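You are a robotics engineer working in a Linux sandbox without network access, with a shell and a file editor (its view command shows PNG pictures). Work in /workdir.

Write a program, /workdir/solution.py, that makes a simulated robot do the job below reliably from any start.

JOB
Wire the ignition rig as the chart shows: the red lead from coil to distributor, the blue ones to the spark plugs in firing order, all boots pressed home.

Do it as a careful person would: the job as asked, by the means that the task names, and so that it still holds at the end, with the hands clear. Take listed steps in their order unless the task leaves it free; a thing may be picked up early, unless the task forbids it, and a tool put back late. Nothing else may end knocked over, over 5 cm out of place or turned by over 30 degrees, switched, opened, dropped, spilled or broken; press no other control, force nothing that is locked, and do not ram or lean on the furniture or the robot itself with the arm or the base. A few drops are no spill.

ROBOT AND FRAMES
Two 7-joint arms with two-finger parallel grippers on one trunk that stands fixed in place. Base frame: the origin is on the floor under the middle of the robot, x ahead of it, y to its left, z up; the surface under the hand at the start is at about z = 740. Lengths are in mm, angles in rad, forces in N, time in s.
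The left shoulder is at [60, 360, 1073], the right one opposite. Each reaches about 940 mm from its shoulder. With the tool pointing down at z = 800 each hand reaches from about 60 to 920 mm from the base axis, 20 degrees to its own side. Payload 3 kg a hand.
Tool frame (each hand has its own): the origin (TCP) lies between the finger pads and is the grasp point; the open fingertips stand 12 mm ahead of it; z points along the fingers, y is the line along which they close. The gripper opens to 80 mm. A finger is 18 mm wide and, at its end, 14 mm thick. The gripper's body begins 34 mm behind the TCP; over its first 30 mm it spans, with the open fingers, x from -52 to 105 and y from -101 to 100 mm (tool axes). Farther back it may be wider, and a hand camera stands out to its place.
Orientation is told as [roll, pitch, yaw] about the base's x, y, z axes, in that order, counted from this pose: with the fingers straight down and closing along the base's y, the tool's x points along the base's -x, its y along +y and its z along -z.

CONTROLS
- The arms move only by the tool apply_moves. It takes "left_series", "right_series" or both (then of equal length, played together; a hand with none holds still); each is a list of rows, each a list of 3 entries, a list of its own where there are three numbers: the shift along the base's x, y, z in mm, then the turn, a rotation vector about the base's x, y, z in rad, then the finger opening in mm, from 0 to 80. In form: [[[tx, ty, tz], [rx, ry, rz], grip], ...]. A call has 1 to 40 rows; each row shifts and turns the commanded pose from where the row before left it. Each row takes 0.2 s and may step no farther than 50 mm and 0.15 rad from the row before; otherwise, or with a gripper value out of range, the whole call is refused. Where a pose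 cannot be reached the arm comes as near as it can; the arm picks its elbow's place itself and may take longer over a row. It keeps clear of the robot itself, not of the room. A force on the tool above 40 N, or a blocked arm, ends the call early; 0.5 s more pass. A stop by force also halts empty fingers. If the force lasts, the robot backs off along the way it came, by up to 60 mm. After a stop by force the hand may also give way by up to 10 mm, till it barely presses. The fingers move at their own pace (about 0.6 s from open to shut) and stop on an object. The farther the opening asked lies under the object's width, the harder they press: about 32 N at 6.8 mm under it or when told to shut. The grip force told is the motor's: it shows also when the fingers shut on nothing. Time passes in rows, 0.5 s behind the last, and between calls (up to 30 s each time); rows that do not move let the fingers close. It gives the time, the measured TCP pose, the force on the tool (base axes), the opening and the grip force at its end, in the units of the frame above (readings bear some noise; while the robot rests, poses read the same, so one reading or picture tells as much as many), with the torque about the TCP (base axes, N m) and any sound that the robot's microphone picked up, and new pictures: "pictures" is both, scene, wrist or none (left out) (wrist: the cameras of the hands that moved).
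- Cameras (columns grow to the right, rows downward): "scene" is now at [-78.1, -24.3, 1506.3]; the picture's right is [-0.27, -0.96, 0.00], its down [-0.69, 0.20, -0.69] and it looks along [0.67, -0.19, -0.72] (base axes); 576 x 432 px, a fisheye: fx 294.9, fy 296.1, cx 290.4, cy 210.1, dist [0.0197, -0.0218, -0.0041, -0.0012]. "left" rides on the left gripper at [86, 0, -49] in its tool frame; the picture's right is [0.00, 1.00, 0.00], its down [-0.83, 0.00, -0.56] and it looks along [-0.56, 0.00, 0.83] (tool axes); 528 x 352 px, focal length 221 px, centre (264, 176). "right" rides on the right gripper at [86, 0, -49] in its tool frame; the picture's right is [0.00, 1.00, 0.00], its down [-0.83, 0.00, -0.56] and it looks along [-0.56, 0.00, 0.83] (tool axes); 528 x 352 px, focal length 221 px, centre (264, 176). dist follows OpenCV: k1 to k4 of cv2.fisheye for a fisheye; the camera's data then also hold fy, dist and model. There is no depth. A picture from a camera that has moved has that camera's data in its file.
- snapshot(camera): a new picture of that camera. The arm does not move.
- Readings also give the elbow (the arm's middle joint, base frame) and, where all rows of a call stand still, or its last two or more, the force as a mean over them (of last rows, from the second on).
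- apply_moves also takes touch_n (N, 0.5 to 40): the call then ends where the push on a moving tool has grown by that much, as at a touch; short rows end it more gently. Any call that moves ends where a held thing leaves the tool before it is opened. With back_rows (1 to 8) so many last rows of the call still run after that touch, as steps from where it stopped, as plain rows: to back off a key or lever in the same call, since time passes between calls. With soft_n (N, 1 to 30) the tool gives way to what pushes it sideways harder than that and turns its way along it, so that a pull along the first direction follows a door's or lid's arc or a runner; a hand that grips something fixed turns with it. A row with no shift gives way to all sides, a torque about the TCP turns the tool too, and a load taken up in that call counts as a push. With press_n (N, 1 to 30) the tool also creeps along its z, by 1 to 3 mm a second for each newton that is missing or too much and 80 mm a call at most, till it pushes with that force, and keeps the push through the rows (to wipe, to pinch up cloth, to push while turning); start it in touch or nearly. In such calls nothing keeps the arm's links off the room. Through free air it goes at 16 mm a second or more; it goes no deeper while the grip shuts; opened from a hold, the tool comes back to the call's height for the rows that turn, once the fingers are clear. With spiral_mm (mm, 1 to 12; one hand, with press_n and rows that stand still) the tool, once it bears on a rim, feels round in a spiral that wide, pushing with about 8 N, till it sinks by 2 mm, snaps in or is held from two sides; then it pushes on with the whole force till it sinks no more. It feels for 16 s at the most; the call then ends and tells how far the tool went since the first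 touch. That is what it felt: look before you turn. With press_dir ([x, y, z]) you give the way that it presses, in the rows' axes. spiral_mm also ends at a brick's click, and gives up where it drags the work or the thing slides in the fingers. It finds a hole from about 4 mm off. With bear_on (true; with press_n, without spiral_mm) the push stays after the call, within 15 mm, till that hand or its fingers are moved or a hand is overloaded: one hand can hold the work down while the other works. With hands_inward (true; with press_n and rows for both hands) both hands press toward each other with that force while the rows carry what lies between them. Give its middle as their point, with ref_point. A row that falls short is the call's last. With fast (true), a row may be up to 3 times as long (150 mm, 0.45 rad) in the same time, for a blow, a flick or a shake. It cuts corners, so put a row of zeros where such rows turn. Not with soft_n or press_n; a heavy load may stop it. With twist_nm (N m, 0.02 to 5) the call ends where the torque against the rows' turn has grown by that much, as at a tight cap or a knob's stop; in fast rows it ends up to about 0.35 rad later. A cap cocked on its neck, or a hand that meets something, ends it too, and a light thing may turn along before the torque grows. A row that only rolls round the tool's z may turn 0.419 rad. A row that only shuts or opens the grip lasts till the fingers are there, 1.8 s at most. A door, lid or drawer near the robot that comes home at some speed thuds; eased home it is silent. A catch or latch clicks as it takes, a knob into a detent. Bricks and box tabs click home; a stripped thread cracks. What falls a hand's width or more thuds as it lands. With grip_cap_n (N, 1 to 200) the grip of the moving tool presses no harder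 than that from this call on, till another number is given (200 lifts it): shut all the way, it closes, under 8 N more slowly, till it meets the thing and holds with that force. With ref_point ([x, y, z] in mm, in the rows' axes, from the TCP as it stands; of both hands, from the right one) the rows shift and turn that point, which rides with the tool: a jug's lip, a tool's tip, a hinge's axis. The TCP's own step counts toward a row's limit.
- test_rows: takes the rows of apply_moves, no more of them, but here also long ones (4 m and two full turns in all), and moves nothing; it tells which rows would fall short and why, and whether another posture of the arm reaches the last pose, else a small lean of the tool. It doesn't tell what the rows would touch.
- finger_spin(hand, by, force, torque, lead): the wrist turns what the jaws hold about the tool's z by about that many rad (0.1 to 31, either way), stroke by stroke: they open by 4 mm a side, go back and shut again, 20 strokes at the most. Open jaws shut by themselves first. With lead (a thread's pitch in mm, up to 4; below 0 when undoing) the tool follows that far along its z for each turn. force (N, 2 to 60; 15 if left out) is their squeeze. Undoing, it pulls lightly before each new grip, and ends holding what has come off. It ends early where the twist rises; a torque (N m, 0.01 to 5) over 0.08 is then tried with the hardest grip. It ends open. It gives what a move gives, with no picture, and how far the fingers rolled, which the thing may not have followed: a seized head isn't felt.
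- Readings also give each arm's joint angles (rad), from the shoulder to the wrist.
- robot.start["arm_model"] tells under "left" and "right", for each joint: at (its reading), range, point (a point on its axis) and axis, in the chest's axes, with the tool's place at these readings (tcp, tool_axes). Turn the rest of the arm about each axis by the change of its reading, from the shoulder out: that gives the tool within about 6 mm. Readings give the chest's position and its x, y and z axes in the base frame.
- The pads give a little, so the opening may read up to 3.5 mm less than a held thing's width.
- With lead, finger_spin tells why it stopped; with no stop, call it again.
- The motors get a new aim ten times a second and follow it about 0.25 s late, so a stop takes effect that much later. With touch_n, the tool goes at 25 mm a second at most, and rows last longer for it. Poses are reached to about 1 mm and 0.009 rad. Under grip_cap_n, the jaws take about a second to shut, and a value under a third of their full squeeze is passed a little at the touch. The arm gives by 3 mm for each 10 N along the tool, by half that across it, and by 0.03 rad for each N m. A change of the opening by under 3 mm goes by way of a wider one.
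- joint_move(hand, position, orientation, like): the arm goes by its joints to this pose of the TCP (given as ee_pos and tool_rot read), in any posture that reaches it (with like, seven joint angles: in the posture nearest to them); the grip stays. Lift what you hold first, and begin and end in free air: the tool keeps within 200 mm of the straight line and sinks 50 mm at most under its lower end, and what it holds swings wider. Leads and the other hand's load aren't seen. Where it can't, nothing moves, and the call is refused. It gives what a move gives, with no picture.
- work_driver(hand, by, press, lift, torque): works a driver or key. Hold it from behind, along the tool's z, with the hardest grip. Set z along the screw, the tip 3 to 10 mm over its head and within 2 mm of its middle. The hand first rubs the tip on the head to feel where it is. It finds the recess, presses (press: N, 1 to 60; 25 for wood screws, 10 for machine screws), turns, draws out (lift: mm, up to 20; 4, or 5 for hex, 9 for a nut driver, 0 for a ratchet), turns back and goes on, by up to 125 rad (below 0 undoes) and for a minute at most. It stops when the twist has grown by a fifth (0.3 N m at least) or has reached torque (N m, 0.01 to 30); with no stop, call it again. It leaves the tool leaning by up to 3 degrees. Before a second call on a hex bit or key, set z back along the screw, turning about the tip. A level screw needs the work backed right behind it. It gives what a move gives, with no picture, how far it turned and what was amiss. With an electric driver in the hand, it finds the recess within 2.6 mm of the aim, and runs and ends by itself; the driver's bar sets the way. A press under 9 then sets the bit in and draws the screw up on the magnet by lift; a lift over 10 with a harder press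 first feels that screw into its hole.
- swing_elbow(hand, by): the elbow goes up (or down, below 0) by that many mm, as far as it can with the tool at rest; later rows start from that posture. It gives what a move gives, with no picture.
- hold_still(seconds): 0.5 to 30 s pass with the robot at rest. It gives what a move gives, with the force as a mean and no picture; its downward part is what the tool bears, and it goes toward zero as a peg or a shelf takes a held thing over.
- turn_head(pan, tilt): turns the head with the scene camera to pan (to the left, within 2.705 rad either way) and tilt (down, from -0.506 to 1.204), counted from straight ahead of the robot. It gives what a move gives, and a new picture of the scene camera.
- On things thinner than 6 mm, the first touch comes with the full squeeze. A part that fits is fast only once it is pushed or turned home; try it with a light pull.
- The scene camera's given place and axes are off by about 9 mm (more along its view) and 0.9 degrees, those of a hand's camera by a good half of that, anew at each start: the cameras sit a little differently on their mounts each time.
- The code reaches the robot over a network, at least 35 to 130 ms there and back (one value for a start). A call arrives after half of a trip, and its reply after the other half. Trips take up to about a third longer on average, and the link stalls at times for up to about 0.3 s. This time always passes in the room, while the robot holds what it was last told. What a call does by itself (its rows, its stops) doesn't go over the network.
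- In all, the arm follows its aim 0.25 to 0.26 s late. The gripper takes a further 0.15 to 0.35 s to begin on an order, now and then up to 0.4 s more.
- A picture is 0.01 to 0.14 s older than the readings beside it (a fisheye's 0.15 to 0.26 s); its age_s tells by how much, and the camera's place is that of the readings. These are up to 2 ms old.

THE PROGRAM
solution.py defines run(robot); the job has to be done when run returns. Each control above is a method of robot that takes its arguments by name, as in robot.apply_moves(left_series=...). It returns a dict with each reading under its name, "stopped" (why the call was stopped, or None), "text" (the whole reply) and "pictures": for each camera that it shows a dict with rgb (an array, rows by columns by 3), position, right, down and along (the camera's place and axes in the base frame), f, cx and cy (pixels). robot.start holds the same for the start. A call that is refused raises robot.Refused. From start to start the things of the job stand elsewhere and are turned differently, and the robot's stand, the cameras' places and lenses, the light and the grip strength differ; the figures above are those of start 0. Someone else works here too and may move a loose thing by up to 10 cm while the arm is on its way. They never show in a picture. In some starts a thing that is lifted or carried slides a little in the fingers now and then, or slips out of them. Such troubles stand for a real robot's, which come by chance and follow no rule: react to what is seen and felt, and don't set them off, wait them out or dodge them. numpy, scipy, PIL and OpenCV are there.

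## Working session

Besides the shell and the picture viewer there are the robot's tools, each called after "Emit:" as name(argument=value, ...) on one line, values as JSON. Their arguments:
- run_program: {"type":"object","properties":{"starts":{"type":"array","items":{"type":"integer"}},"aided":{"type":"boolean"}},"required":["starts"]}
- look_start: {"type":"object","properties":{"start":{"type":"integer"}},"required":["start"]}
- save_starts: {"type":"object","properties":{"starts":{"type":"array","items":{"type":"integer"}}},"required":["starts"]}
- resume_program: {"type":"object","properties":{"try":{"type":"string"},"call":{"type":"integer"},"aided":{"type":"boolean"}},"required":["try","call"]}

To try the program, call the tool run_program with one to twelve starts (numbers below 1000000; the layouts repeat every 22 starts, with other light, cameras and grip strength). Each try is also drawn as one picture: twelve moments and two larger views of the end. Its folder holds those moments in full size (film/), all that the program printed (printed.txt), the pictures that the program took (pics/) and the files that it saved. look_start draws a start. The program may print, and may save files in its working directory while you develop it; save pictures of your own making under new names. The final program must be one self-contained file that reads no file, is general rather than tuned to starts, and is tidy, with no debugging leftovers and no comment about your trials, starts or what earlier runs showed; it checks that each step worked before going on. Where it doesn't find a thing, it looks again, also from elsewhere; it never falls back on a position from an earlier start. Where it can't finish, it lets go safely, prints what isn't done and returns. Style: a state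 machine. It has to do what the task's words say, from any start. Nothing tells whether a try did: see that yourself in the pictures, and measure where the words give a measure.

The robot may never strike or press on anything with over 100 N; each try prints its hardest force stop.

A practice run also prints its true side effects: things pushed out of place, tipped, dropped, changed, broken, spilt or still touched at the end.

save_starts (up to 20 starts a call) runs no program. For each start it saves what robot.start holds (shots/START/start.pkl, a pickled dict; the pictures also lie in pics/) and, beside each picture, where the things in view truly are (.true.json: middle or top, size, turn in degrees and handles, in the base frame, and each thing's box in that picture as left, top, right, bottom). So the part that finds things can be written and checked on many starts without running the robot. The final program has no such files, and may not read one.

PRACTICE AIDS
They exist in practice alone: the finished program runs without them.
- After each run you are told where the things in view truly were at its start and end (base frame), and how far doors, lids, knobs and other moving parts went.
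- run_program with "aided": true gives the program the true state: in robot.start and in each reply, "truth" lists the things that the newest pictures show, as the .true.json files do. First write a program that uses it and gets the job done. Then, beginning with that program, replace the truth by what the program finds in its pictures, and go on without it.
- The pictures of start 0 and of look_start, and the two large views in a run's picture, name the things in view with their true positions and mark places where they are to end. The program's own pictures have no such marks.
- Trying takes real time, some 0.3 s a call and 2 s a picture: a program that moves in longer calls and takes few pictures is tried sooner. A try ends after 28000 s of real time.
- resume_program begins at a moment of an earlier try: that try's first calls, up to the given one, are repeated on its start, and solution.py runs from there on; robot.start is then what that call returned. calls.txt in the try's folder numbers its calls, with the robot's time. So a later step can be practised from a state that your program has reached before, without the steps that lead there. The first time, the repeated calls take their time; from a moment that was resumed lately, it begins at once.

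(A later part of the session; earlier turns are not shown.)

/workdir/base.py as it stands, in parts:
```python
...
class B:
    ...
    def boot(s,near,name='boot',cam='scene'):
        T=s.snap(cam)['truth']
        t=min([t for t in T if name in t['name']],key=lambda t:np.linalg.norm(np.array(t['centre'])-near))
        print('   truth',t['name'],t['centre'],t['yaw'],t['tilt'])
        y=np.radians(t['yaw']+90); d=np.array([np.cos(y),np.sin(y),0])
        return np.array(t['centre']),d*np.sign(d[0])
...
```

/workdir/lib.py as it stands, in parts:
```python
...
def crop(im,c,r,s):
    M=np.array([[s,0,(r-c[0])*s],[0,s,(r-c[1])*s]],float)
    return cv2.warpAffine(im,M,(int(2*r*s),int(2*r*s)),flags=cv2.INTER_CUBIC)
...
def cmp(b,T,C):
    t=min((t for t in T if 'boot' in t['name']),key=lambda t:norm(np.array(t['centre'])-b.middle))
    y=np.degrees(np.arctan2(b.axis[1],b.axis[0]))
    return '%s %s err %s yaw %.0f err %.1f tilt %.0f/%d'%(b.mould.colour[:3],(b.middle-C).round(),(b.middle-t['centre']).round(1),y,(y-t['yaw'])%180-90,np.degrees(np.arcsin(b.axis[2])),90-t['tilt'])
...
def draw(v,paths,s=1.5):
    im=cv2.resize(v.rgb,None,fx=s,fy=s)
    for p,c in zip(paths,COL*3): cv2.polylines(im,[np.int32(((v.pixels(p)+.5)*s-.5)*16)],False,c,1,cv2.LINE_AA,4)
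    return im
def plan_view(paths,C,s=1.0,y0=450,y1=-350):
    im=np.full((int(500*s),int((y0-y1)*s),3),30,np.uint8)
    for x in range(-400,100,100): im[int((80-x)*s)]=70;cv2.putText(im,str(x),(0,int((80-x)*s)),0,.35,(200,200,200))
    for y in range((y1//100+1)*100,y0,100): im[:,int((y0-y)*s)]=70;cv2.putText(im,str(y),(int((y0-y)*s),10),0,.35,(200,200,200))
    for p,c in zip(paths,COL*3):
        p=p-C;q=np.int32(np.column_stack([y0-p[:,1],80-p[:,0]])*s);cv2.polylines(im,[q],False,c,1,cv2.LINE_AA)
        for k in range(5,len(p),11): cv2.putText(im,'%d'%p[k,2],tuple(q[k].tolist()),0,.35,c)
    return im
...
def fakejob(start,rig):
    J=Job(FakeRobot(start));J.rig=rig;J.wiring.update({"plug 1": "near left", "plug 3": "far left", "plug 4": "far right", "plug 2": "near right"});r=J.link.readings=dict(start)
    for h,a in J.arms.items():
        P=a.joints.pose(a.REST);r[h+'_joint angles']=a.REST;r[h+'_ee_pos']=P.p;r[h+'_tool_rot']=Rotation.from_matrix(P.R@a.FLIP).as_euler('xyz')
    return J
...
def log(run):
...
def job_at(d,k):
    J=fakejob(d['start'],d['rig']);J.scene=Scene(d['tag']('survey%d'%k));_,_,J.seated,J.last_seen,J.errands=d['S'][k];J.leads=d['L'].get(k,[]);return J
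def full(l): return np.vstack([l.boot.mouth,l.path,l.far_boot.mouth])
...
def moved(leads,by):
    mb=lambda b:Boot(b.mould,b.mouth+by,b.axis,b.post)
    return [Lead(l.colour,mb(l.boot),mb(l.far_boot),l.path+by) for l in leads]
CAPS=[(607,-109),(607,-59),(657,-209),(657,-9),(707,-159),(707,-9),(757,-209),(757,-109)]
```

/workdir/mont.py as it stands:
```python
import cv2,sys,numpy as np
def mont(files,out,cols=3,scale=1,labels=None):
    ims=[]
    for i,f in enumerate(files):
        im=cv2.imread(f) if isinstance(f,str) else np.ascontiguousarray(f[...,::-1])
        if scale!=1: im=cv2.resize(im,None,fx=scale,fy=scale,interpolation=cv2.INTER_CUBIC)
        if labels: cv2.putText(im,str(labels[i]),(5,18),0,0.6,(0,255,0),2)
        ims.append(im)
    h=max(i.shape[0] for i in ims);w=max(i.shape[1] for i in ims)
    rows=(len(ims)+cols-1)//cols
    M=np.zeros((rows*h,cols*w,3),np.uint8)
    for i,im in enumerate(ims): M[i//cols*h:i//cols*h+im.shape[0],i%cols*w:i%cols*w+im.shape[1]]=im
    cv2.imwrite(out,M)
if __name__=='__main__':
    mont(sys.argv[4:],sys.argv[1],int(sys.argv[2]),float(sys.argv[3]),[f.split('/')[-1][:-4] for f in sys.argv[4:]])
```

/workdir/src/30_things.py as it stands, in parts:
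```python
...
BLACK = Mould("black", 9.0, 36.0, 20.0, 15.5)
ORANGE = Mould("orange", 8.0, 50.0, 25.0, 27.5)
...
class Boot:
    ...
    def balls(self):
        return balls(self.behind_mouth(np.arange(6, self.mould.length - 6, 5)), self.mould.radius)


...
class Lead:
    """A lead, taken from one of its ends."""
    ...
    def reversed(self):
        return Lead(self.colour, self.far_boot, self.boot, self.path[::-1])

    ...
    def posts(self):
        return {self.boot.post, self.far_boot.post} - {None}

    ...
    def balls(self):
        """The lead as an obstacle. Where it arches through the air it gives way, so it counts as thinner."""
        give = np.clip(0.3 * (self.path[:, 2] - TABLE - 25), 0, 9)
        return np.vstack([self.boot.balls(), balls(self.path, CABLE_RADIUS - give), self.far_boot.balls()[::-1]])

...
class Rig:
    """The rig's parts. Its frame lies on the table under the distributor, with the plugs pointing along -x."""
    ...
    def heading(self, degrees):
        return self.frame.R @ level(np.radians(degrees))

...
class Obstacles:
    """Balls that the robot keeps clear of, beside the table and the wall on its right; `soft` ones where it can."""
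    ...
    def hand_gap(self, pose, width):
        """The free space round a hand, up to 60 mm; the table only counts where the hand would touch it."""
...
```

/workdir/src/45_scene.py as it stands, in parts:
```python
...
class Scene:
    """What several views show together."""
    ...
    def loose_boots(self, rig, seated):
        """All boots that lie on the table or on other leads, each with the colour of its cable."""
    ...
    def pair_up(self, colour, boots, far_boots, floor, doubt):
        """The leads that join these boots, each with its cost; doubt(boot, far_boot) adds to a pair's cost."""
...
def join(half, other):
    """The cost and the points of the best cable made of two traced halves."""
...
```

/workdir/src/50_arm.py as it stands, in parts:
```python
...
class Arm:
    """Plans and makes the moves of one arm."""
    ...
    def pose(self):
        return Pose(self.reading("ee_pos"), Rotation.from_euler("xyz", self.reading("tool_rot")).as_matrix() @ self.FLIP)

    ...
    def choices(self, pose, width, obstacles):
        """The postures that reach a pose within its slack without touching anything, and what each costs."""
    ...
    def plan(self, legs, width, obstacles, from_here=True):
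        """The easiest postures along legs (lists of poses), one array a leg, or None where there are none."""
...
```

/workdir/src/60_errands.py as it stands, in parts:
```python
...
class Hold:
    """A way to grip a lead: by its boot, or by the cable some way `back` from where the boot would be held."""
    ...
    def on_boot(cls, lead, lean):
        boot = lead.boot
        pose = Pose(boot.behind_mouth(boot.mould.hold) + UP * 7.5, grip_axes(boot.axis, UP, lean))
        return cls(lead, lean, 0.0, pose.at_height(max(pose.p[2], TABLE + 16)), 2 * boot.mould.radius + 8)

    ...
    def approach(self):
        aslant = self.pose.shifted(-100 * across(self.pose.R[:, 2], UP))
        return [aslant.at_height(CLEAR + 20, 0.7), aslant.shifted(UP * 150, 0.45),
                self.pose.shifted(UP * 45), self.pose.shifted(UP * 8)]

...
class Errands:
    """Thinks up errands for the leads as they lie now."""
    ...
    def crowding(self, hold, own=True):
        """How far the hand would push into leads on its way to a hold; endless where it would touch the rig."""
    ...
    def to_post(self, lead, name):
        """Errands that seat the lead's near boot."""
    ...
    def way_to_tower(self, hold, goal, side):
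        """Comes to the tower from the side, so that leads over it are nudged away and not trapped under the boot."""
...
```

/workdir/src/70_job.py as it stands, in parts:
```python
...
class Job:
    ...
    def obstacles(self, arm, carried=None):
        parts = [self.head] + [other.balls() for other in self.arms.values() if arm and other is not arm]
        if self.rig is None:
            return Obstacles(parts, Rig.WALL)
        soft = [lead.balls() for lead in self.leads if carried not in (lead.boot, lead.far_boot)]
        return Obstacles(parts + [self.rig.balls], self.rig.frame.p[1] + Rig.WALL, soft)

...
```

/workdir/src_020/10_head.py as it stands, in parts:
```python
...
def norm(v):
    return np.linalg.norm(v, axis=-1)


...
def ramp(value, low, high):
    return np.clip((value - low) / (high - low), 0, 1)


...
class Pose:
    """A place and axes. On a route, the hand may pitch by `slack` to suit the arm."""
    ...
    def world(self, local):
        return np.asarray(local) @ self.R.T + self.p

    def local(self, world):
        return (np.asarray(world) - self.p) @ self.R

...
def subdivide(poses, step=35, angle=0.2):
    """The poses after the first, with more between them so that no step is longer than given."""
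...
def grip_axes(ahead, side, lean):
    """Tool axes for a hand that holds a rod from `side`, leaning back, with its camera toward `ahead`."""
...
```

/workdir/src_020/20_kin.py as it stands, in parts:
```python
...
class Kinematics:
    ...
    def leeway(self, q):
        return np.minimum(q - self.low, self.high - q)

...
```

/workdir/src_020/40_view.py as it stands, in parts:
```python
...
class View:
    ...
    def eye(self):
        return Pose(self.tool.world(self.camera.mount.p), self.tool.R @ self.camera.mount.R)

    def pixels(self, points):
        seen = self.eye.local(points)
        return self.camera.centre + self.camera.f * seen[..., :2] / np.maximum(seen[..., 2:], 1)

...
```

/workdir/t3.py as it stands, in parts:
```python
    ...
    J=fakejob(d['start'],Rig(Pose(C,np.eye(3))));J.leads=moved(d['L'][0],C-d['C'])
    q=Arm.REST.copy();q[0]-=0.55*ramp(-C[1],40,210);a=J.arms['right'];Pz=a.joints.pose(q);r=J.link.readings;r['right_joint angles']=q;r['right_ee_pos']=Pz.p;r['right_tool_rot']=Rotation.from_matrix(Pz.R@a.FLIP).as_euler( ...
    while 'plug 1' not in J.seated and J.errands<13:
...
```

View /workdir/runs/021_start9/film.png

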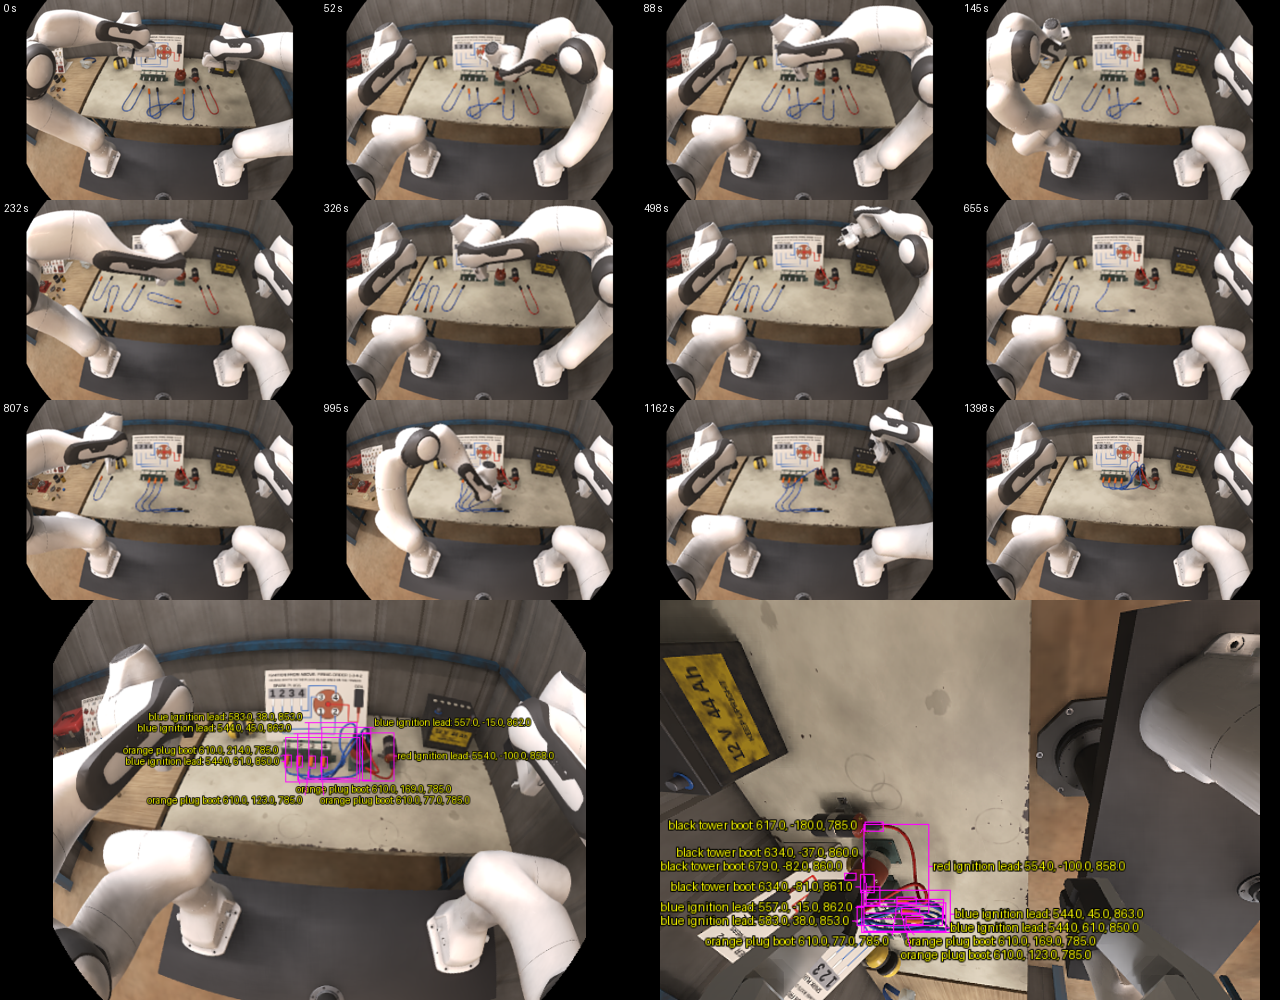

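```bash
cd /workdir && sed -n 135,160p runs/021_start5/calls.txt | cut -c1-200; for s in 0 9 14 12 16 18; do echo == $s; grep '^  S' runs/021_start$s/log.txt | cut -c1-250 | sed 's/views [0-9]* cpu [0-9]*//' | head -7; done
```

```text
135 187.6 s snapshot
136 188.8 s joint_move
137 188.8 s snapshot
138 189.8 s joint_move
139 190.7 s joint_move
140 191.8 s apply_moves
141 191.9 s snapshot
142 193.7 s joint_move
143 194.7 s joint_move
144 199.9 s joint_move
145 203.4 s hold_still
146 204.5 s joint_move
147 205.8 s joint_move
148 206.9 s joint_move
149 208.0 s joint_move
150 208.9 s joint_move
151 209.0 s snapshot
152 210.1 s apply_moves
153 211.3 s apply_moves
154 213.2 s joint_move
155 214.6 s joint_move
156 216.8 s joint_move
157 219.1 s joint_move
158 221.4 s joint_move
159 222.9 s apply_moves
160 225.2 s joint_move
== 0
  S0 #50 t95  r -10,-276,10@-22-17,-216,10@-25L | b -110,96,9@10--93,46,10@12R | b -110,-55,9@-27--115,-87,10@-15R | b -48,399,9@21--21,338,10@19R | b -104,247,10@13--98,226,13@-15XL
  S1 #104 t176  r 18,-216,10@-24--10,-276,10@-23R | b -114,471,9@-39--76,695,10@19L | b -49,398,9@20--21,338,10@18R | b -109,96,9@9--93,46,10@12R | b -110,-55,9@-28--114,-87,10@-17R
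  S2 #157 t253  r 19,-216,10@-24--9,-275,10@-24R | b -115,472,10@-38--75,695,10@18L | b -87,-64,9@-76--117,-85,10@-64R | b -48,399,9@19--21,338,10@19R | b -132,558,9@178--134,650,10@166R
  S3 #207 t324  r 18,-216,10@-25--10,-275,10@-22R | b -115,471,10@-38--75,695,10@19L | b -132,558,9@178--134,650,10@166R | b -52,389,9@42--11,321,10@34R | b -162,342,9@-80--85,328,10@-48XL
  S4 #256 t391  r 17,-216,10@-23--10,-276,10@-24R | b -101,473,9@-31--75,695,10@22L | b -42,425,9@-29--56,359,9@-27R | b -131,559,9@178--135,651,11@165R | b -192,323,9@-90--158,293,11@-64XL
  S5 #590 t973  r -365,-437,10@-110--515,-454,-171@-154R | b -101,473,9@-30--75,696,10@23L | b -43,425,9@-29--56,359,10@-26R | b -131,559,9@177--135,651,11@164R | b -192,323,9@-91--158,293,11@-63XL
  S6 #680 t1061  r coil--90,-74,10@13L | b -42,425,9@-28--56,359,10@-27R | b -102,473,9@-30--75,695,10@22L | b -131,558,9@178--134,651,10@165R | b -192,323,9@-91--158,293,11@-65XL
== 9
  S0 #49 t96  r -60,-161,10@15--44,-224,10@14R | b -74,339,9@-15--84,273,10@-15R | b -125,221,9@12--105,162,10@11R | b -102,-33,9@-0--98,-98,10@-2R | b -180,26,9@-45--211,6,10@-78XL
  S1 #104 t178  r -60,-161,10@15--44,-225,10@15R | b -74,339,9@-14--84,273,9@-16R | b -10,664,9@1-1,564,10@-10R | b -124,221,9@12--104,162,10@10R | b -180,26,9@-45--211,6,10@-78XL
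  S2 #157 t254  r -60,-161,10@15--43,-224,10@15R | b -290,466,9@178--307,509,10@-176R | b -74,339,9@-15--84,273,9@-15R | b -12,664,10@1-1,564,10@-10R | b -192,10,9@-111--236,8,10@-101R
  S3 #212 t334  r -60,-161,10@15--43,-225,10@15R | b -290,466,9@178--307,509,10@-176R | b -73,339,9@-15--84,273,9@-17R | b -289,586,9@177--293,701,10@169R | b -11,663,9@1-1,564,10@-10R
  S4 #265 t413  r coil--217,-305,10@-77R | b -290,466,9@178--307,509,10@-176R | b -74,339,9@-15--84,273,9@-16R | b -289,585,10@176--292,701,13@164R | b -11,663,10@0-1,564,10@-10R
  S5 #304 t468  r coil--174,-248,10@-62R | b -290,466,9@179--307,509,10@-176R | b -74,339,9@-15--84,273,9@-17R | b -290,585,9@176--293,701,13@163R | b -11,663,9@-0-1,564,10@-10R
  S6 #351 t538  b -74,339,9@-15--84,273,10@-16R | b -290,466,9@178--307,509,10@-176R | b -290,586,9@176--286,699,10@159R | b -12,663,11@2-0,564,10@-9R
== 14
  S0 #227 t419  r -85,-154,10@-31--52,-97,10@-33L | b -92,156,9@-20--130,68,10@-30R | b -122,-12,9@2--116,-78,10@0R | b -94,257,9@37--55,209,10@32R | b -218,337,9@59--200,339,23@37XL
  S1 #280 t506  r -114,-16,10@43--202,-379,10@-71R | b -110,48,10@2--119,-104,10@-22R | b -91,155,9@-20--128,72,10@-25R | b -217,337,10@59--200,337,23@38XL | b -94,256,9@36--54,208,10@31R
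  S2 #453 t829  r -140,-350,12@-51--89,-269,10@-35L | b -110,49,10@2--118,-104,10@-21R | b -217,338,9@59--200,337,23@37XL | b -91,155,9@-20--128,72,10@-24R | b -94,257,9@36--54,208,10@31R
  S3 #522 t943  r -141,-350,12@-52--89,-269,10@-35L | b -94,257,9@37--53,209,10@33R | b -360,416,10@-93--225,416,10@-69L | b -89,150,9@-29--130,70,10@-35R | b -218,337,10@58--200,335,22@34XL
  S4 #597 t1063  r -141,-351,11@-52--89,-269,10@-35L | b -360,415,10@-92--225,416,10@-68L | b -9,660,16@4--11,564,10@-14R | b -127,104,9@-42--136,73,10@-30R | b -218,337,9@58--200,334,21@35XL
  S5 #668 t1174  r -141,-350,10@-49--89,-268,10@-34L | b -10,662,9@-2--11,564,10@-15R | b -360,416,10@-91--225,416,10@-69L | b -167,466,9@178--179,524,10@180R | b -217,337,9@57--200,334,21@33XL
  S6 #744 t1298  r -141,-350,10@-50--89,-269,10@-34L | b -138,271,9@-18--127,355,10@-39L | b -167,466,9@179--179,524,10@179R | b -363,414,9@-96--218,412,10@-66L | b -9,660,15@2--11,564,10@-15R
== 12
  S0 #51 t102  r -54,-207,9@17--70,-143,9@15L | b -93,19,8@3--84,-47,9@3R | b -58,159,8@-3--53,93,9@0R | b -117,209,8@-32--144,144,9@-36R | b -56,385,8@31--15,332,9@29R
  S1 #108 t189  r -70,-143,9@15--54,-207,9@17R | b -58,160,8@-2--53,93,9@-0R | b -8,661,12@-0--6,571,9@-9R | b -117,210,9@-32--144,145,9@-37R | b -56,385,8@31--16,331,9@29R
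  S2 #165 t277  r -70,-143,9@14--54,-207,9@15R | b -93,590,11@18--68,443,9@4R | b -1,664,12@-3-13,603,11@-3R | b -117,210,8@-33--156,140,9@-35R | b -56,385,8@31--15,332,9@29R
  S3 #219 t381  r -71,-143,9@16--53,-207,9@15R | b -56,385,8@30--16,332,9@28R | b -1,664,12@-2-13,603,10@-6R | b -290,587,13@174--288,670,16@164R | b -93,590,8@-159--298,471,2@-93L
  S4 #286 t455  r -69,-143,9@14--53,-207,9@17R | b 0,664,12@-3-13,604,9@-7R | b -223,538,15@-66--274,496,11@-103XL | b -289,587,9@175--290,672,9@167R | b -93,590,11@-159--272,661,12@100L
  S5 #343 t564  r coil--194,-299,10@-72R | b -1,664,12@-3-13,604,9@-5R | b -93,590,8@-159--275,496,11@-103R | b -223,539,14@-65--279,679,10@-61XR | b -290,587,8@176--285,670,11@168R
  S6 #408 t670  b -223,539,14@-66--275,497,9@-103XL | b 0,664,11@-3-13,603,11@-2R | b -290,587,12@174--287,670,16@167R | b -93,590,11@-158--300,698,19@117L
== 16
  S0 #50 t89  r -166,-151,9@-6--157,-197,9@4R | b -77,407,8@29--40,352,9@28R | b -213,131,8@14--189,68,9@14R | b -85,112,8@-1--79,46,9@-2R | b -208,-38,9@22--199,-57,15@-5XL
  S1 #101 t161  r -166,-151,9@-6--156,-196,9@4R | b -77,407,8@29--40,352,9@29R | b -272,586,8@178--286,648,9@177R | b -213,130,8@15--189,68,9@16R | b -208,-38,9@20--199,-57,15@-6XL
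  S2 #152 t233  r -167,-151,9@-5--156,-196,9@2R | b -12,543,8@-0--5,455,9@-10R | b -77,407,8@29--40,352,9@29R | b -272,586,8@179--287,648,9@176R | b -208,-38,9@21--199,-57,15@-2XL
  S3 #204 t307  r -167,-151,9@-6--157,-196,9@4R | b -77,407,8@29--40,352,9@29R | b -272,591,8@175--286,648,9@176R | b -289,542,9@-159--297,563,9@177XL | b -11,544,8@-1--4,455,9@-9R
  S4 #257 t388  r coil--177,-286,9@-60R | b -77,407,8@29--40,352,9@30R | b -272,591,8@176--286,648,9@179R | b -11,543,8@-0--4,455,9@-10R | b -289,542,10@-160--297,564,9@175XL
  S5 #304 t459  b -77,407,8@30--40,352,9@28R | b -272,592,8@175--287,648,9@179R | b -11,544,8@-1--4,455,9@-8R | b -289,542,10@-160--297,563,9@177XR
  S6 #363 t541  b plug 2--277,43,9@-90R | b -272,592,8@176--286,649,9@178R | b -11,544,8@-0--4,455,9@-8R | b -289,543,10@-159--297,564,9@178XL
== 18
  S0 #51 t99  r -166,-141,9@8--163,-203,9@7R | b -118,-23,8@8--95,-87,9@8R | b -57,108,8@-21--75,44,9@-22R | b -33,336,8@-28--58,275,9@-28R | b -146,234,10@16--142,185,9@-22XL
  S1 #107 t183  r -167,-142,9@6--163,-203,9@5R | b -33,336,8@-27--58,275,9@-27R | b -9,663,8@-0--2,570,9@-11R | b -57,108,8@-20--75,44,9@-24R | b -145,234,10@16--142,184,9@-21XL
  S2 #157 t252  r -167,-142,9@6--162,-203,9@7R | b -9,663,8@-1--3,569,9@-10R | b -31,337,8@-27--54,264,9@-24R | b -182,342,10@-51--149,323,11@-72L | b -144,234,10@18--140,185,9@-26XL
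  S3 #211 t331  r -167,-142,9@7--162,-203,9@6R | b -178,344,8@-42--152,353,9@-60L | b -31,336,8@-27--54,265,9@-22R | b -285,592,9@-164--277,514,9@-165L | b -9,663,8@-0--2,570,9@-11R
  S4 #255 t391  r -167,-137,9@8--162,-203,10@10R | b -31,336,8@-26--54,264,9@-23R | b -177,344,8@-41--153,353,10@-60L | b -286,592,9@-165--277,514,9@-165L | b -9,663,8@-1--2,569,9@-10R
  S5 #312 t471  r coil--191,-293,9@-68R | b -31,337,8@-26--54,265,9@-22R | b -178,344,9@-41--153,353,9@-60L | b -286,592,9@-164--277,514,9@-164L | b -8,663,8@-1--2,570,9@-12R
  S6 #361 t543  b -286,592,9@-164--277,514,9@-165L | b -178,344,8@-41--152,353,9@-61L | b -31,337,8@-27--54,265,9@-23R | b -9,662,14@3--2,570,9@-12R
```

```bash
cd /workdir
grep -A2 -E '^E1[456] ' runs/021_start12/log.txt | cut -c1-220; cat > t.py <<E
from lib import *
d=log('021_start12');e=log('021_start18')
ims=[d['tag']('gripped16')[0].rgb,d['tag']('carried16')[0].rgb]
v=d['tag']('survey16')[0];ims.append(cv2.resize(crop(v.rgb,v.pixels(d['C']+[0,0,130]),80,3),(528,352)))
for t in v.T:
    if 'black' in t['name'] or 'tower' in t['name']: print(t['name'],(np.array(t['centre'])-d['C']).round(),t.get('tilt'))
ims+=[e['tag']('gripped16')[0].rgb,e['tag']('carried16')[0].rgb,e['tag']('survey16')[0].rgb]
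mont(ims,'v/a.png',3)
E
python3 t.py
```

```text
E14 seat near left left lean 0.72 back 0 cost 2.7 from [-258, 132, 24] to [-22, 30, 149] cpu 1
  S14 #962 t1517 views 14 cpu 8 b plug 2--257,40,9@-85R | b plug 3--200,8,9@-71R | b plug 4--266,295,4@57R
E15 draw  left lean 0.35 back 0 cost 4.3 from [-200, 10, 16] to [-235, -7, 23] cpu 0
  S15 #1024 t1606 views 14 cpu 10 b plug 2--258,40,9@-86R | b plug 3--232,-8,9@-78R | b plug 4--262,294,7@52L
E16 seat far left left lean 0.72 back 0 cost 4.3 from [-233, -6, 16] to [21, 30, 149] cpu 1
  S16 #1092 t1718 views 14 cpu 9 b plug 2--259,40,9@-85R | b plug 4-29,19,116@-35R
E17 draw by cable  left lean 0.05 back 34 cost 5.4 from [21, 24, 157] to [-264, 30, 23] cpu 0
black tower boot [-260.   40.    9.] 90
black tower boot [-23.  23. 120.] 4
black tower boot [ 22.  23. 120.] 3
black tower boot [  0.  -0. 120.] 1
black tower boot [ -40. -120.   45.] 90
```

View /workdir/v/a.png

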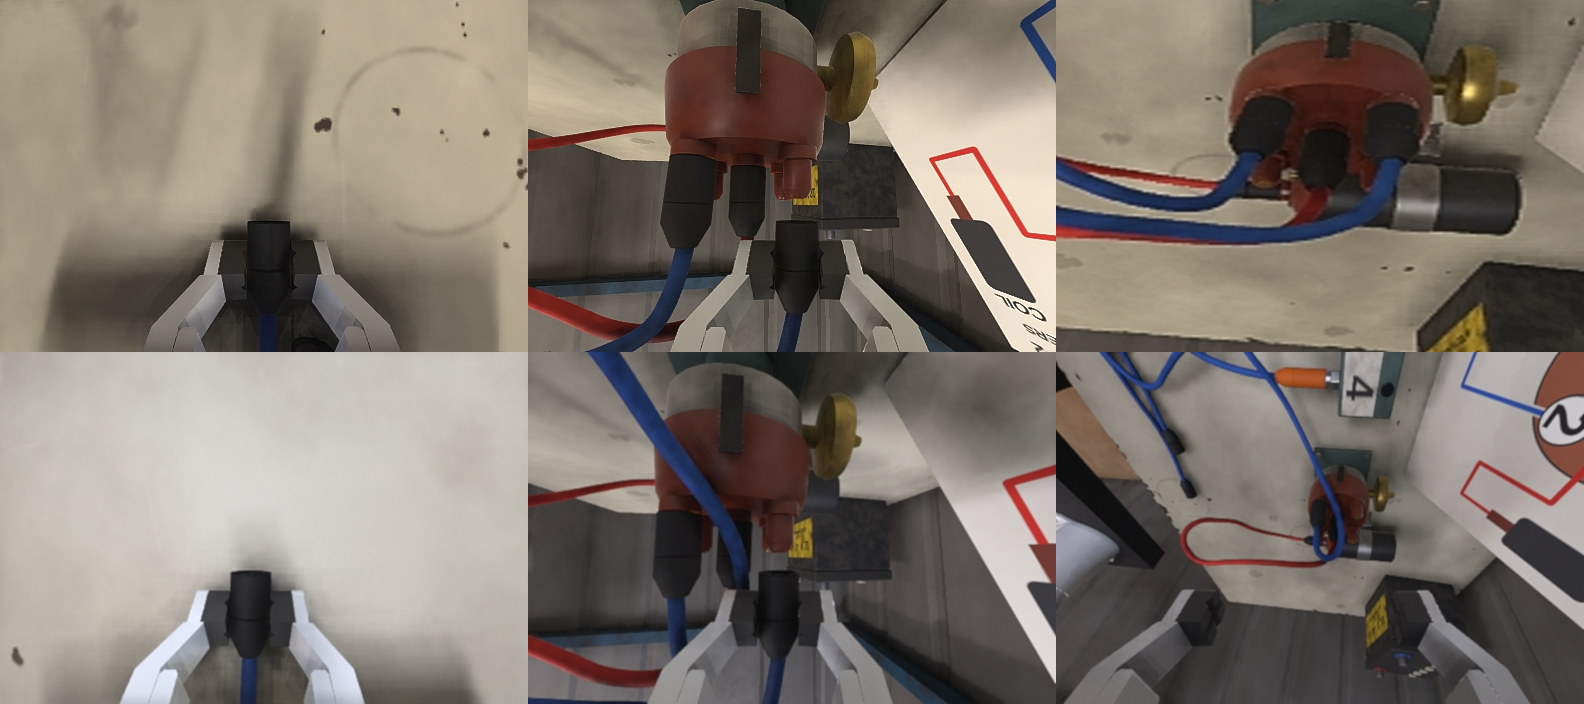

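```bash
cd /workdir && cp -r src src_021
cat > t.py <<E
from lib import *
d=log('021_start14')
J=job_at(d,0);print(J.arms['left'].joints.low,J.arms['left'].joints.high)
V=d['tag']('survey0');print(len(V))
for n in (9,15):
    S=Scene(V[:n]);found=S.loose_boots(d['rig'],[])
    T=[t for v in V[:n] for t in v.T]
    for b,c in found: print(c,cmp(b,T,d['C']))
    bl=[b for b,c in found if c=='blue']
    P=S.pair_up('blue',[b for b in bl if b.mould is ORANGE],[b for b in bl if b.mould is BLACK],d['rig'].floor,J.doubt);print([round(c,1) for l,c in P])
L=d['L'][0]
mont([draw(V[1],[],1.2),draw(V[6],[],1.2),cv2.resize(plan_view([full(l) for l in L],d['C'],1,480,-270),(634,422))],'v/a.png',3)
import collections
out=collections.defaultdict(list)
for f in glob.glob('runs/02[01]_start*'):
    e=log(f[5:])
    for ev in e['ev']:
        if ev[0]=='carried' and ev[2]=='orange':
            v=e['V'][ev[1]]
            if v.tool.p[2]<785: continue
            t=min((t for t in v.T if 'orange' in t['name']),key=lambda t:norm(np.array(t['centre'])-v.tool.p))
            b=Boot(ORANGE,ev[3],ev[4]);out[f[5:]].append('%.0f'%(t['tilt']-np.degrees(np.arccos(abs(v.tool.R@b.axis)[2]))))
print({k:' '.join(v) for k,v in out.items()})
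E
python3 t.py
```

```text
[-2.86 -1.73 -2.86  0.1  -2.86 -0.58 -3.65] [2.86 1.73 2.86 3.04 2.86 3.12 2.08]
72
blue ora [-123.  -12.    9.] err [-0.3 -0.6  0. ] yaw 1 err 1.3 tilt 0/0
blue ora [-92. 156.   9.] err [-0.9 -1.  -1.9] yaw -20 err 0.7 tilt -0/4
blue ora [-94. 257.   9.] err [ 0.2 -0.9  0. ] yaw 36 err 0.2 tilt 0/0
blue bla [-200.  339.   24.] err [ 2.4 -0.2 -1.3] yaw 35 err 5.1 tilt 4/-11
blue bla [-117.  -77.   10.] err [-1.6 -0.   0. ] yaw -0 err -0.4 tilt -0/0
blue bla [-130.   68.   10.] err [ 0.2  0.1 -0. ] yaw -31 err -2.4 tilt 0/0
red bla [ -85. -153.   10.] err [-1.4 -0.1  0. ] yaw -30 err -0.3 tilt 0/-1
blue bla [-55. 208.  10.] err [ 1.5 -1.3  0. ] yaw 31 err -1.9 tilt 0/-1
red bla [-51. -97.  10.] err [-0.3  0.2  0. ] yaw -32 err -0.8 tilt 0/0
[np.float64(0.7), np.float64(0.5), np.float64(2.1)]
red ora [-123.  -12.    9.] err [-0.2 -0.6  0. ] yaw 1 err 1.4 tilt 0/0
blue ora [-92. 156.   9.] err [-0.9 -0.9 -1.7] yaw -20 err 0.8 tilt -1/4
blue ora [-93. 257.   9.] err [ 1.1 -0.4  0. ] yaw 37 err 0.8 tilt -0/0
blue bla [-200.  338.   23.] err [ 1.9 -0.4 -1.5] yaw 35 err 5.3 tilt 3/-11
blue bla [-130.   68.   10.] err [ 0.1  0.  -0. ] yaw -31 err -1.7 tilt 0/0
blue bla [-116.  -77.   10.] err [-1.2 -0.   0. ] yaw -0 err -0.4 tilt -0/0
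blue bla [-55. 208.  10.] err [ 1.5 -1.2 -0. ] yaw 31 err -1.6 tilt 0/-1
red bla [ -85. -153.   10.] err [-1.4 -0.1  0. ] yaw -31 err -0.7 tilt 0/-1
red bla [-51. -97.  10.] err [-0.   0.1  0. ] yaw -32 err -0.7 tilt -0/0
[np.float64(0.5), np.float64(2.1)]
{'020_start9': '-1 0', '021_start14': '0 0 -3 -1', '021_start18': '-2 5 -1 -1 1', '020_start5': '3 0', '021_start16': '-1 1 -1 0', '020_start4': '0 3 0 3', '021_start17': '0', '020_start12': '-2 4 -1', '021_start9': '-3 4 4 -4', '021_start12': '-1 -2 0 0', '020_start7': '0 0 2', '021_start1': '0 0 0 6', '020_start2': '-1 0 -1', '020_start0': '1 7 -1 2', '021_start0': '2 0 2 2'}
```

View /workdir/v/a.png

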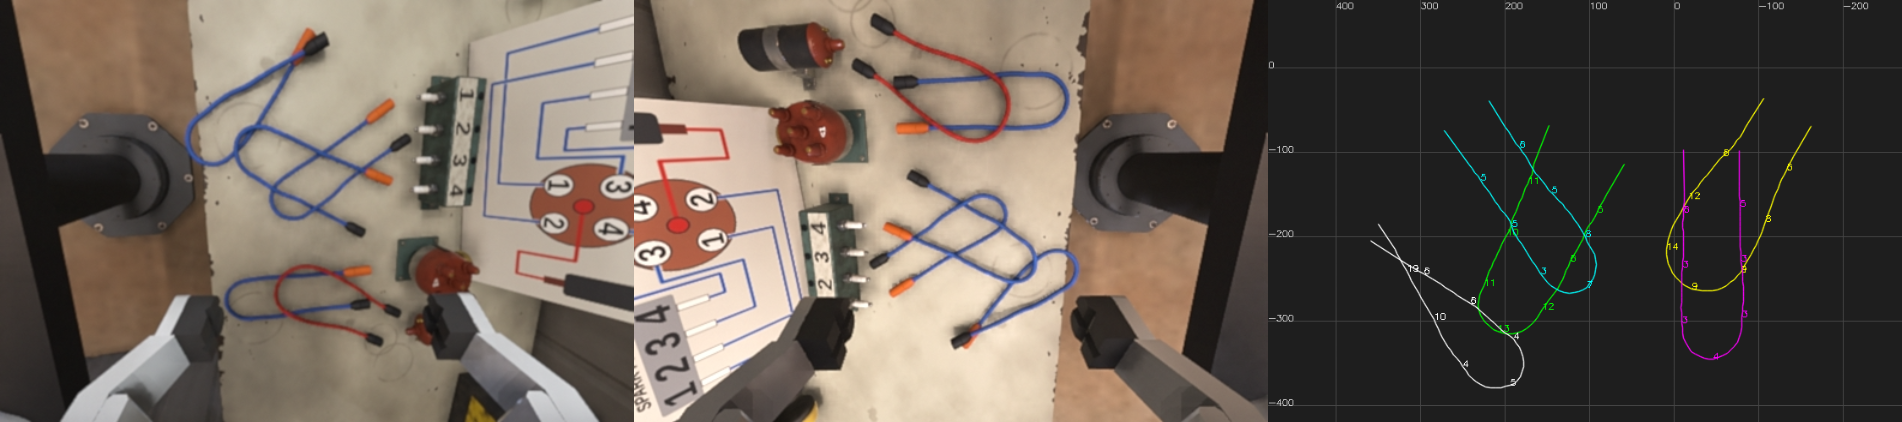

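```bash
cd /workdir && cat > t.py <<E
from lib import *
ims=[]
for run,k in (('021_start1',10),('021_start9',9),('021_start9',10),('021_start0',16),('021_start18',11)):
    d=log(run);J=job_at(d,k);rig=d['rig']
    L=[l for l in J.leads if l.posts and 'plug 1' not in l.posts]
    ims.append(plan_view([full(l) for l in J.leads],d['C'],1.0,330,-170))
    if k==10 and '9' in run[-1]: continue
    red=Obstacles([balls(l.path,3.5) for l in L if l.colour=='red'],-999);blue=Obstacles([np.vstack([balls(l.path,3.5),l.boot.balls(),l.far_boot.balls()]) for l in L if l.colour=='blue'],-999)
    row=[]
    for x,y,h in ((-275,100,-88),(-250,75,-85),(-230,55,-80),(-210,43,-77),(-185,37,-72),(-160,35,-66),(-135,38,-60),(-110,48,-52)):
        a=rig.heading(h);b=Boot(BLACK,rig.frame.world([x,y,9])+18*a,a);H=Hold.on_boot(Lead('blue',b,b,None),.72)
        P=[H.pose]+subdivide([H.pose]+H.approach()[2::-1],20)
        row.append('%d,%d: r%.0f b%.0f'%(x,y,min(red.hand_gap(p,26) for p in P),min(blue.hand_gap(p,26) for p in P)))
    print(' | '.join(row))
d=log('021_start9');ims.append(plan_view([full(l) for l in d['L'][16]],d['C'],1.0,330,-170))
mont(ims,'v/a.png',3)
E
python3 t.py
```

```text
-275,100: r60 b-1 | -250,75: r58 b-5 | -230,55: r29 b-4 | -210,43: r5 b7 | -185,37: r-16 b7 | -160,35: r-3 b1 | -135,38: r9 b-2 | -110,48: r10 b-17
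-275,100: r60 b-1 | -250,75: r60 b-8 | -230,55: r35 b-7 | -210,43: r11 b6 | -185,37: r-6 b7 | -160,35: r4 b2 | -135,38: r18 b-1 | -110,48: r17 b-17
-275,100: r60 b-1 | -250,75: r60 b-6 | -230,55: r60 b-3 | -210,43: r48 b-5 | -185,37: r24 b7 | -160,35: r8 b-7 | -135,38: r13 b-1 | -110,48: r35 b-17
-275,100: r60 b-5 | -250,75: r60 b-4 | -230,55: r31 b-11 | -210,43: r7 b3 | -185,37: r-12 b6 | -160,35: r-1 b1 | -135,38: r12 b-2 | -110,48: r13 b-17
```

View /workdir/v/a.png

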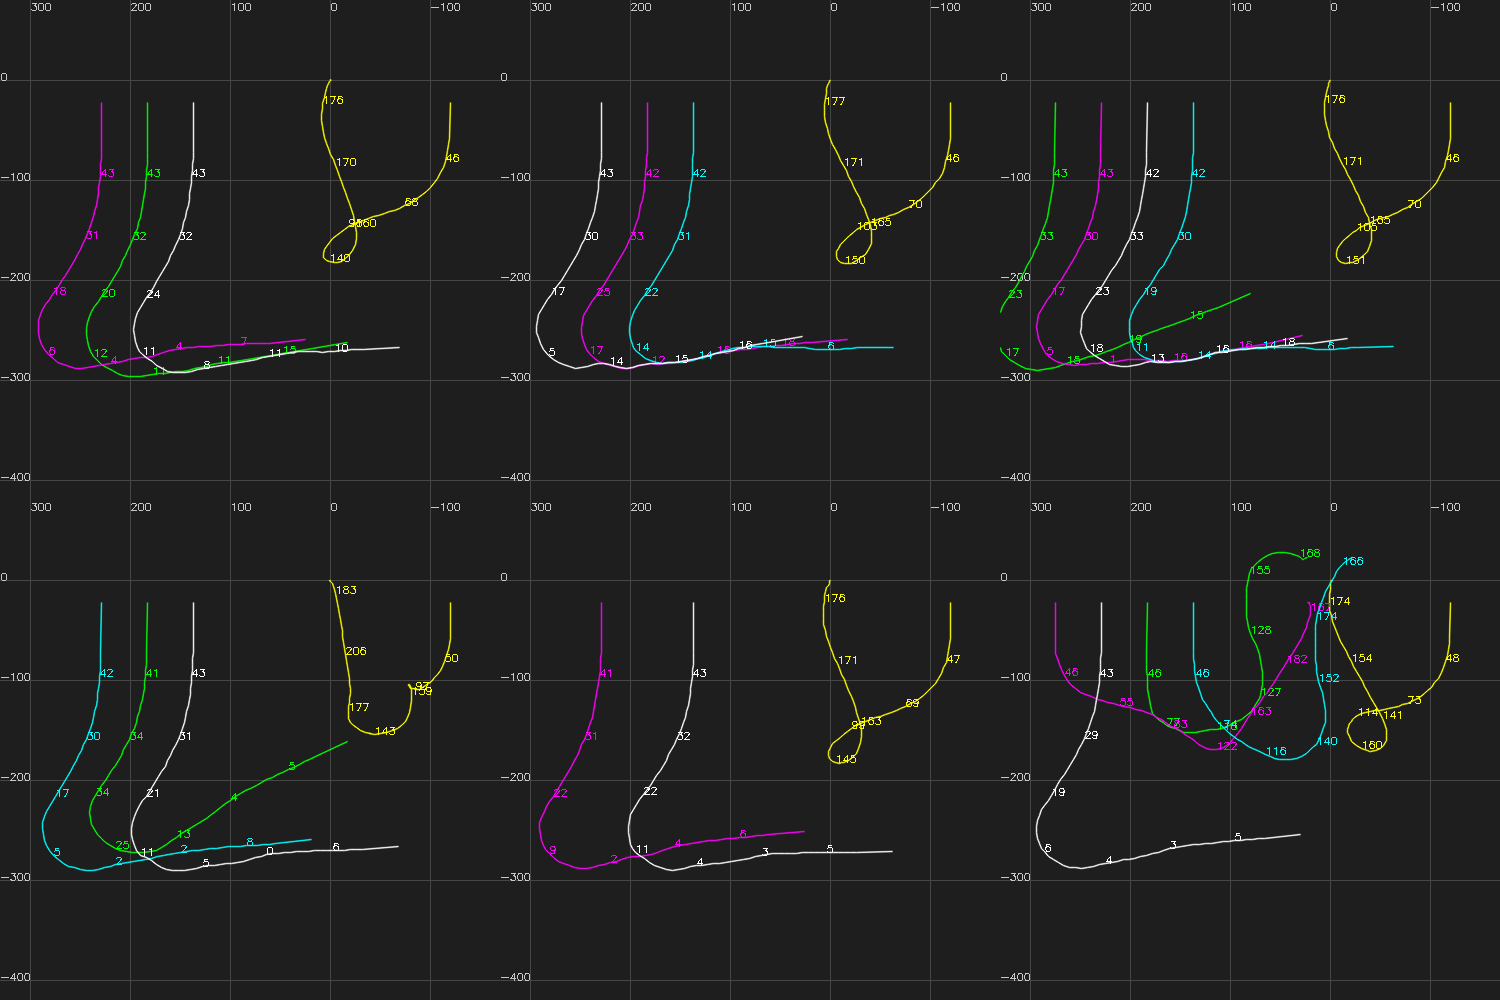

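```bash
cd /workdir && cat > t.py <<E
from lib import *
d=log('021_start9');L0=d['L'][10]
for cap in CAPS:
    C=np.array([*cap,740.]);rig=Rig(Pose(C,np.eye(3)));J=fakejob(d['start'],rig);J.leads=moved(L0,C-d['C'])
    J.link.readings['right_joint angles']=Arm.REST-[0.55*ramp(-cap[1],40,210),0,0,0,0,0,0]
    P=J.arms['right'].joints.pose(J.arms['right'].q);J.link.readings['right_ee_pos']=P.p
    E=Errands(rig,J.leads,J.obstacles(None),[]);row=[]
    l=next(l for l in J.leads if 'plug 1' in l.posts).reversed();a=J.arms['left'];ob=J.obstacles(a)
    c0=E.crowding(Hold.on_boot(l,.72))
    for x,y,h in ((-222,97,-45),(-222,97,-60),(-222,97,-71),(-235,95,-78),(-250,92,-85),(-260,92,-95),(-262,0,-80)):
        ax=rig.heading(h);b=Boot(BLACK,rig.frame.world([x,y,9])+18*ax,ax);res='-'
        for e in E.to_post(replace(l,boot=b),'near left'):
            r=a.plan([e.hold.approach()[:3]]+e.legs,26,ob,from_here=False)
            if r: R=np.vstack(r);res='%.1f>%.1f(%.2f)'%(r[0][-1][6],r[1][-1][6],a.joints.leeway(R).min());break
        if res=='-':
            q=a.choices(e.hold.pose,26,ob)[0];res='-[%s]'%('%.1f..%.1f'%(q[:,6].min(),q[:,6].max()) if len(q) else '')
        row.append('%d:%s'%(h,res))
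    print(cap,'%.1f'%c0,' '.join(row))
E
python3 t.py
```

```text
(607, -109) 0.0 -45:-1.3>-2.1(0.10) -60:-1.6>-2.0(0.10) -71:-2.2>-2.0(0.11) -78:-2.4>-2.1(0.20) -85:-2.6>-2.1(0.21) -95:0.4>-2.1(0.30) -80:0.3>-2.1(0.38)
(607, -59) 0.0 -45:-[-2.0..1.9] -60:-[-2.3..1.6] -71:-2.3>-2.1(0.15) -78:-2.6>-2.1(0.10) -85:0.4>-2.2(0.17) -95:0.3>-2.2(0.23) -80:-2.3>-2.1(0.13)
(657, -209) 0.0 -45:-1.0>-1.8(0.11) -60:-1.7>-1.8(0.21) -71:-2.0>-1.8(0.25) -78:-3.3>-1.8(0.13) -85:-3.3>-1.8(0.19) -95:0.7>-1.8(0.51) -80:-3.2>-1.8(0.22)
(657, -9) 0.0 -45:-[-2.1..1.8] -60:-2.3>-2.1(0.13) -71:-2.7>-2.1(0.15) -78:-2.8>-2.1(0.10) -85:0.5>-2.1(0.24) -95:0.4>-2.2(0.30) -80:-2.6>-2.2(0.19)
(707, -159) 0.0 -45:-1.4>-1.8(0.38) -60:-[-2.3..1.7] -71:-3.3>-1.8(0.14) -78:-3.2>-1.8(0.21) -85:-3.2>-1.8(0.26) -95:0.7>-1.8(0.54) -80:-3.2>-1.8(0.26)
(707, -9) 0.0 -45:-[-2.2..1.7] -60:-2.4>-2.0(0.19) -71:-2.8>-2.0(0.17) -78:-3.0>-2.0(0.10) -85:0.6>-2.0(0.38) -95:0.6>-2.0(0.43) -80:-2.7>-2.0(0.36)
(757, -209) 0.0 -45:-3.1>-1.6(0.14) -60:-3.2>-1.6(0.13) -71:-3.2>-1.6(0.32) -78:-3.2>-1.6(0.36) -85:-3.2>-1.6(0.28) -95:1.0>-1.6(0.26) -80:-3.2>-1.6(0.38)
(757, -109) 0.0 -45:-1.7>-1.8(0.21) -60:-3.3>-1.8(0.11) -71:-3.2>-1.8(0.26) -78:-3.1>-1.8(0.21) -85:0.7>-1.8(0.51) -95:0.8>-1.8(0.64) -80:-3.2>-1.8(0.37)
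```

```bash
cd /workdir
cat > t.py <<E
from lib import *
d=log('021_start9');L0=d['L'][10]
def why(a,legs,ob):
    last=legs[0][0];layer=None
    for li,leg in enumerate(legs):
        for wi,w in enumerate(leg):
            for pose in subdivide([last,w]):
                q,_=a.choices(pose,26,ob)
                if len(q) and layer is not None: q=q[cdist(q,layer).min(1)<.9]
                if not len(q): return 'x%d%d'%(li,wi)
                layer=q
            last=w
for cap in CAPS[:6]:
    C=np.array([*cap,740.]);rig=Rig(Pose(C,np.eye(3)));J=fakejob(d['start'],rig);J.leads=moved(L0,C-d['C'])
    J.link.readings['right_joint angles']=Arm.REST-[0.55*ramp(-cap[1],40,210),0,0,0,0,0,0]
    P=J.arms['right'].joints.pose(J.arms['right'].q);J.link.readings['right_ee_pos']=P.p
    E=Errands(rig,J.leads,J.obstacles(None),[])
    l=next(l for l in J.leads if 'plug 1' in l.posts).reversed();a=J.arms['left'];ob=J.obstacles(a);post=rig.posts['near left']
    for lean in (.72,.57):
      row=[]
      for x,y,h in ((-222,97,-30),(-222,97,-45),(-222,97,-60),(-222,97,-66),(-222,97,-71),(-235,95,-78),(-250,92,-85)):
        ax=rig.heading(h);b=Boot(BLACK,rig.frame.world([x,y,9])+18*ax,ax);H=Hold.on_boot(replace(l,boot=b),lean)
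        side=rig.heading(90);R=grip_axes(post.axis,side,lean)
        legs=[H.approach()[:3]]+E.way_to_tower(H,Pose(post.tip-R@H.pose.local(b.mouth),R),side)
        r=a.plan(legs,26,ob,from_here=False)
        if r: R=np.vstack(r);lw=a.joints.leeway(R);res='%.2f/j%d'%(lw.min(),lw.min(0).argmin()+1)
        else: res=why(a,legs,ob)
        row.append('%d:%s'%(h,res))
      print(cap,lean,' '.join(row))
E
python3 t.py
```

```text
(607, -109) 0.72 -30:0.23/j4 -45:0.10/j6 -60:0.10/j6 -66:x13 -71:0.11/j2 -78:0.20/j2 -85:0.21/j4
(607, -109) 0.57 -30:0.26/j4 -45:0.10/j6 -60:0.10/j6 -66:x13 -71:0.10/j6 -78:x13 -85:x13
(607, -59) 0.72 -30:0.19/j4 -45:x13 -60:x13 -66:0.11/j4 -71:0.15/j4 -78:0.10/j4 -85:x13
(607, -59) 0.57 -30:0.13/j4 -45:x12 -60:x13 -66:x13 -71:x13 -78:x13 -85:x13
(657, -209) 0.72 -30:0.56/j4 -45:0.11/j5 -60:0.21/j7 -66:x13 -71:0.25/j6 -78:0.13/j6 -85:0.19/j6
(657, -209) 0.57 -30:0.33/j6 -45:0.24/j6 -60:0.21/j7 -66:0.18/j7 -71:0.17/j6 -78:0.12/j6 -85:0.31/j6
(657, -9) 0.72 -30:0.11/j5 -45:x13 -60:0.13/j2 -66:0.16/j4 -71:0.15/j4 -78:0.10/j6 -85:x13
(657, -9) 0.57 -30:0.10/j5 -45:0.10/j6 -60:x13 -66:x13 -71:x13 -78:x13 -85:x13
(707, -159) 0.72 -30:0.50/j5 -45:0.38/j7 -60:x13 -66:0.22/j6 -71:0.14/j6 -78:0.21/j6 -85:0.26/j7
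(707, -159) 0.57 -30:0.27/j6 -45:0.22/j6 -60:0.16/j7 -66:0.16/j6 -71:0.14/j6 -78:0.36/j7 -85:0.31/j7
(707, -9) 0.72 -30:0.10/j5 -45:x13 -60:0.19/j2 -66:0.29/j2 -71:0.17/j2 -78:0.10/j6 -85:x13
(707, -9) 0.57 -30:0.12/j6 -45:0.10/j6 -60:x13 -66:0.15/j6 -71:0.11/j6 -78:x13 -85:x12
```

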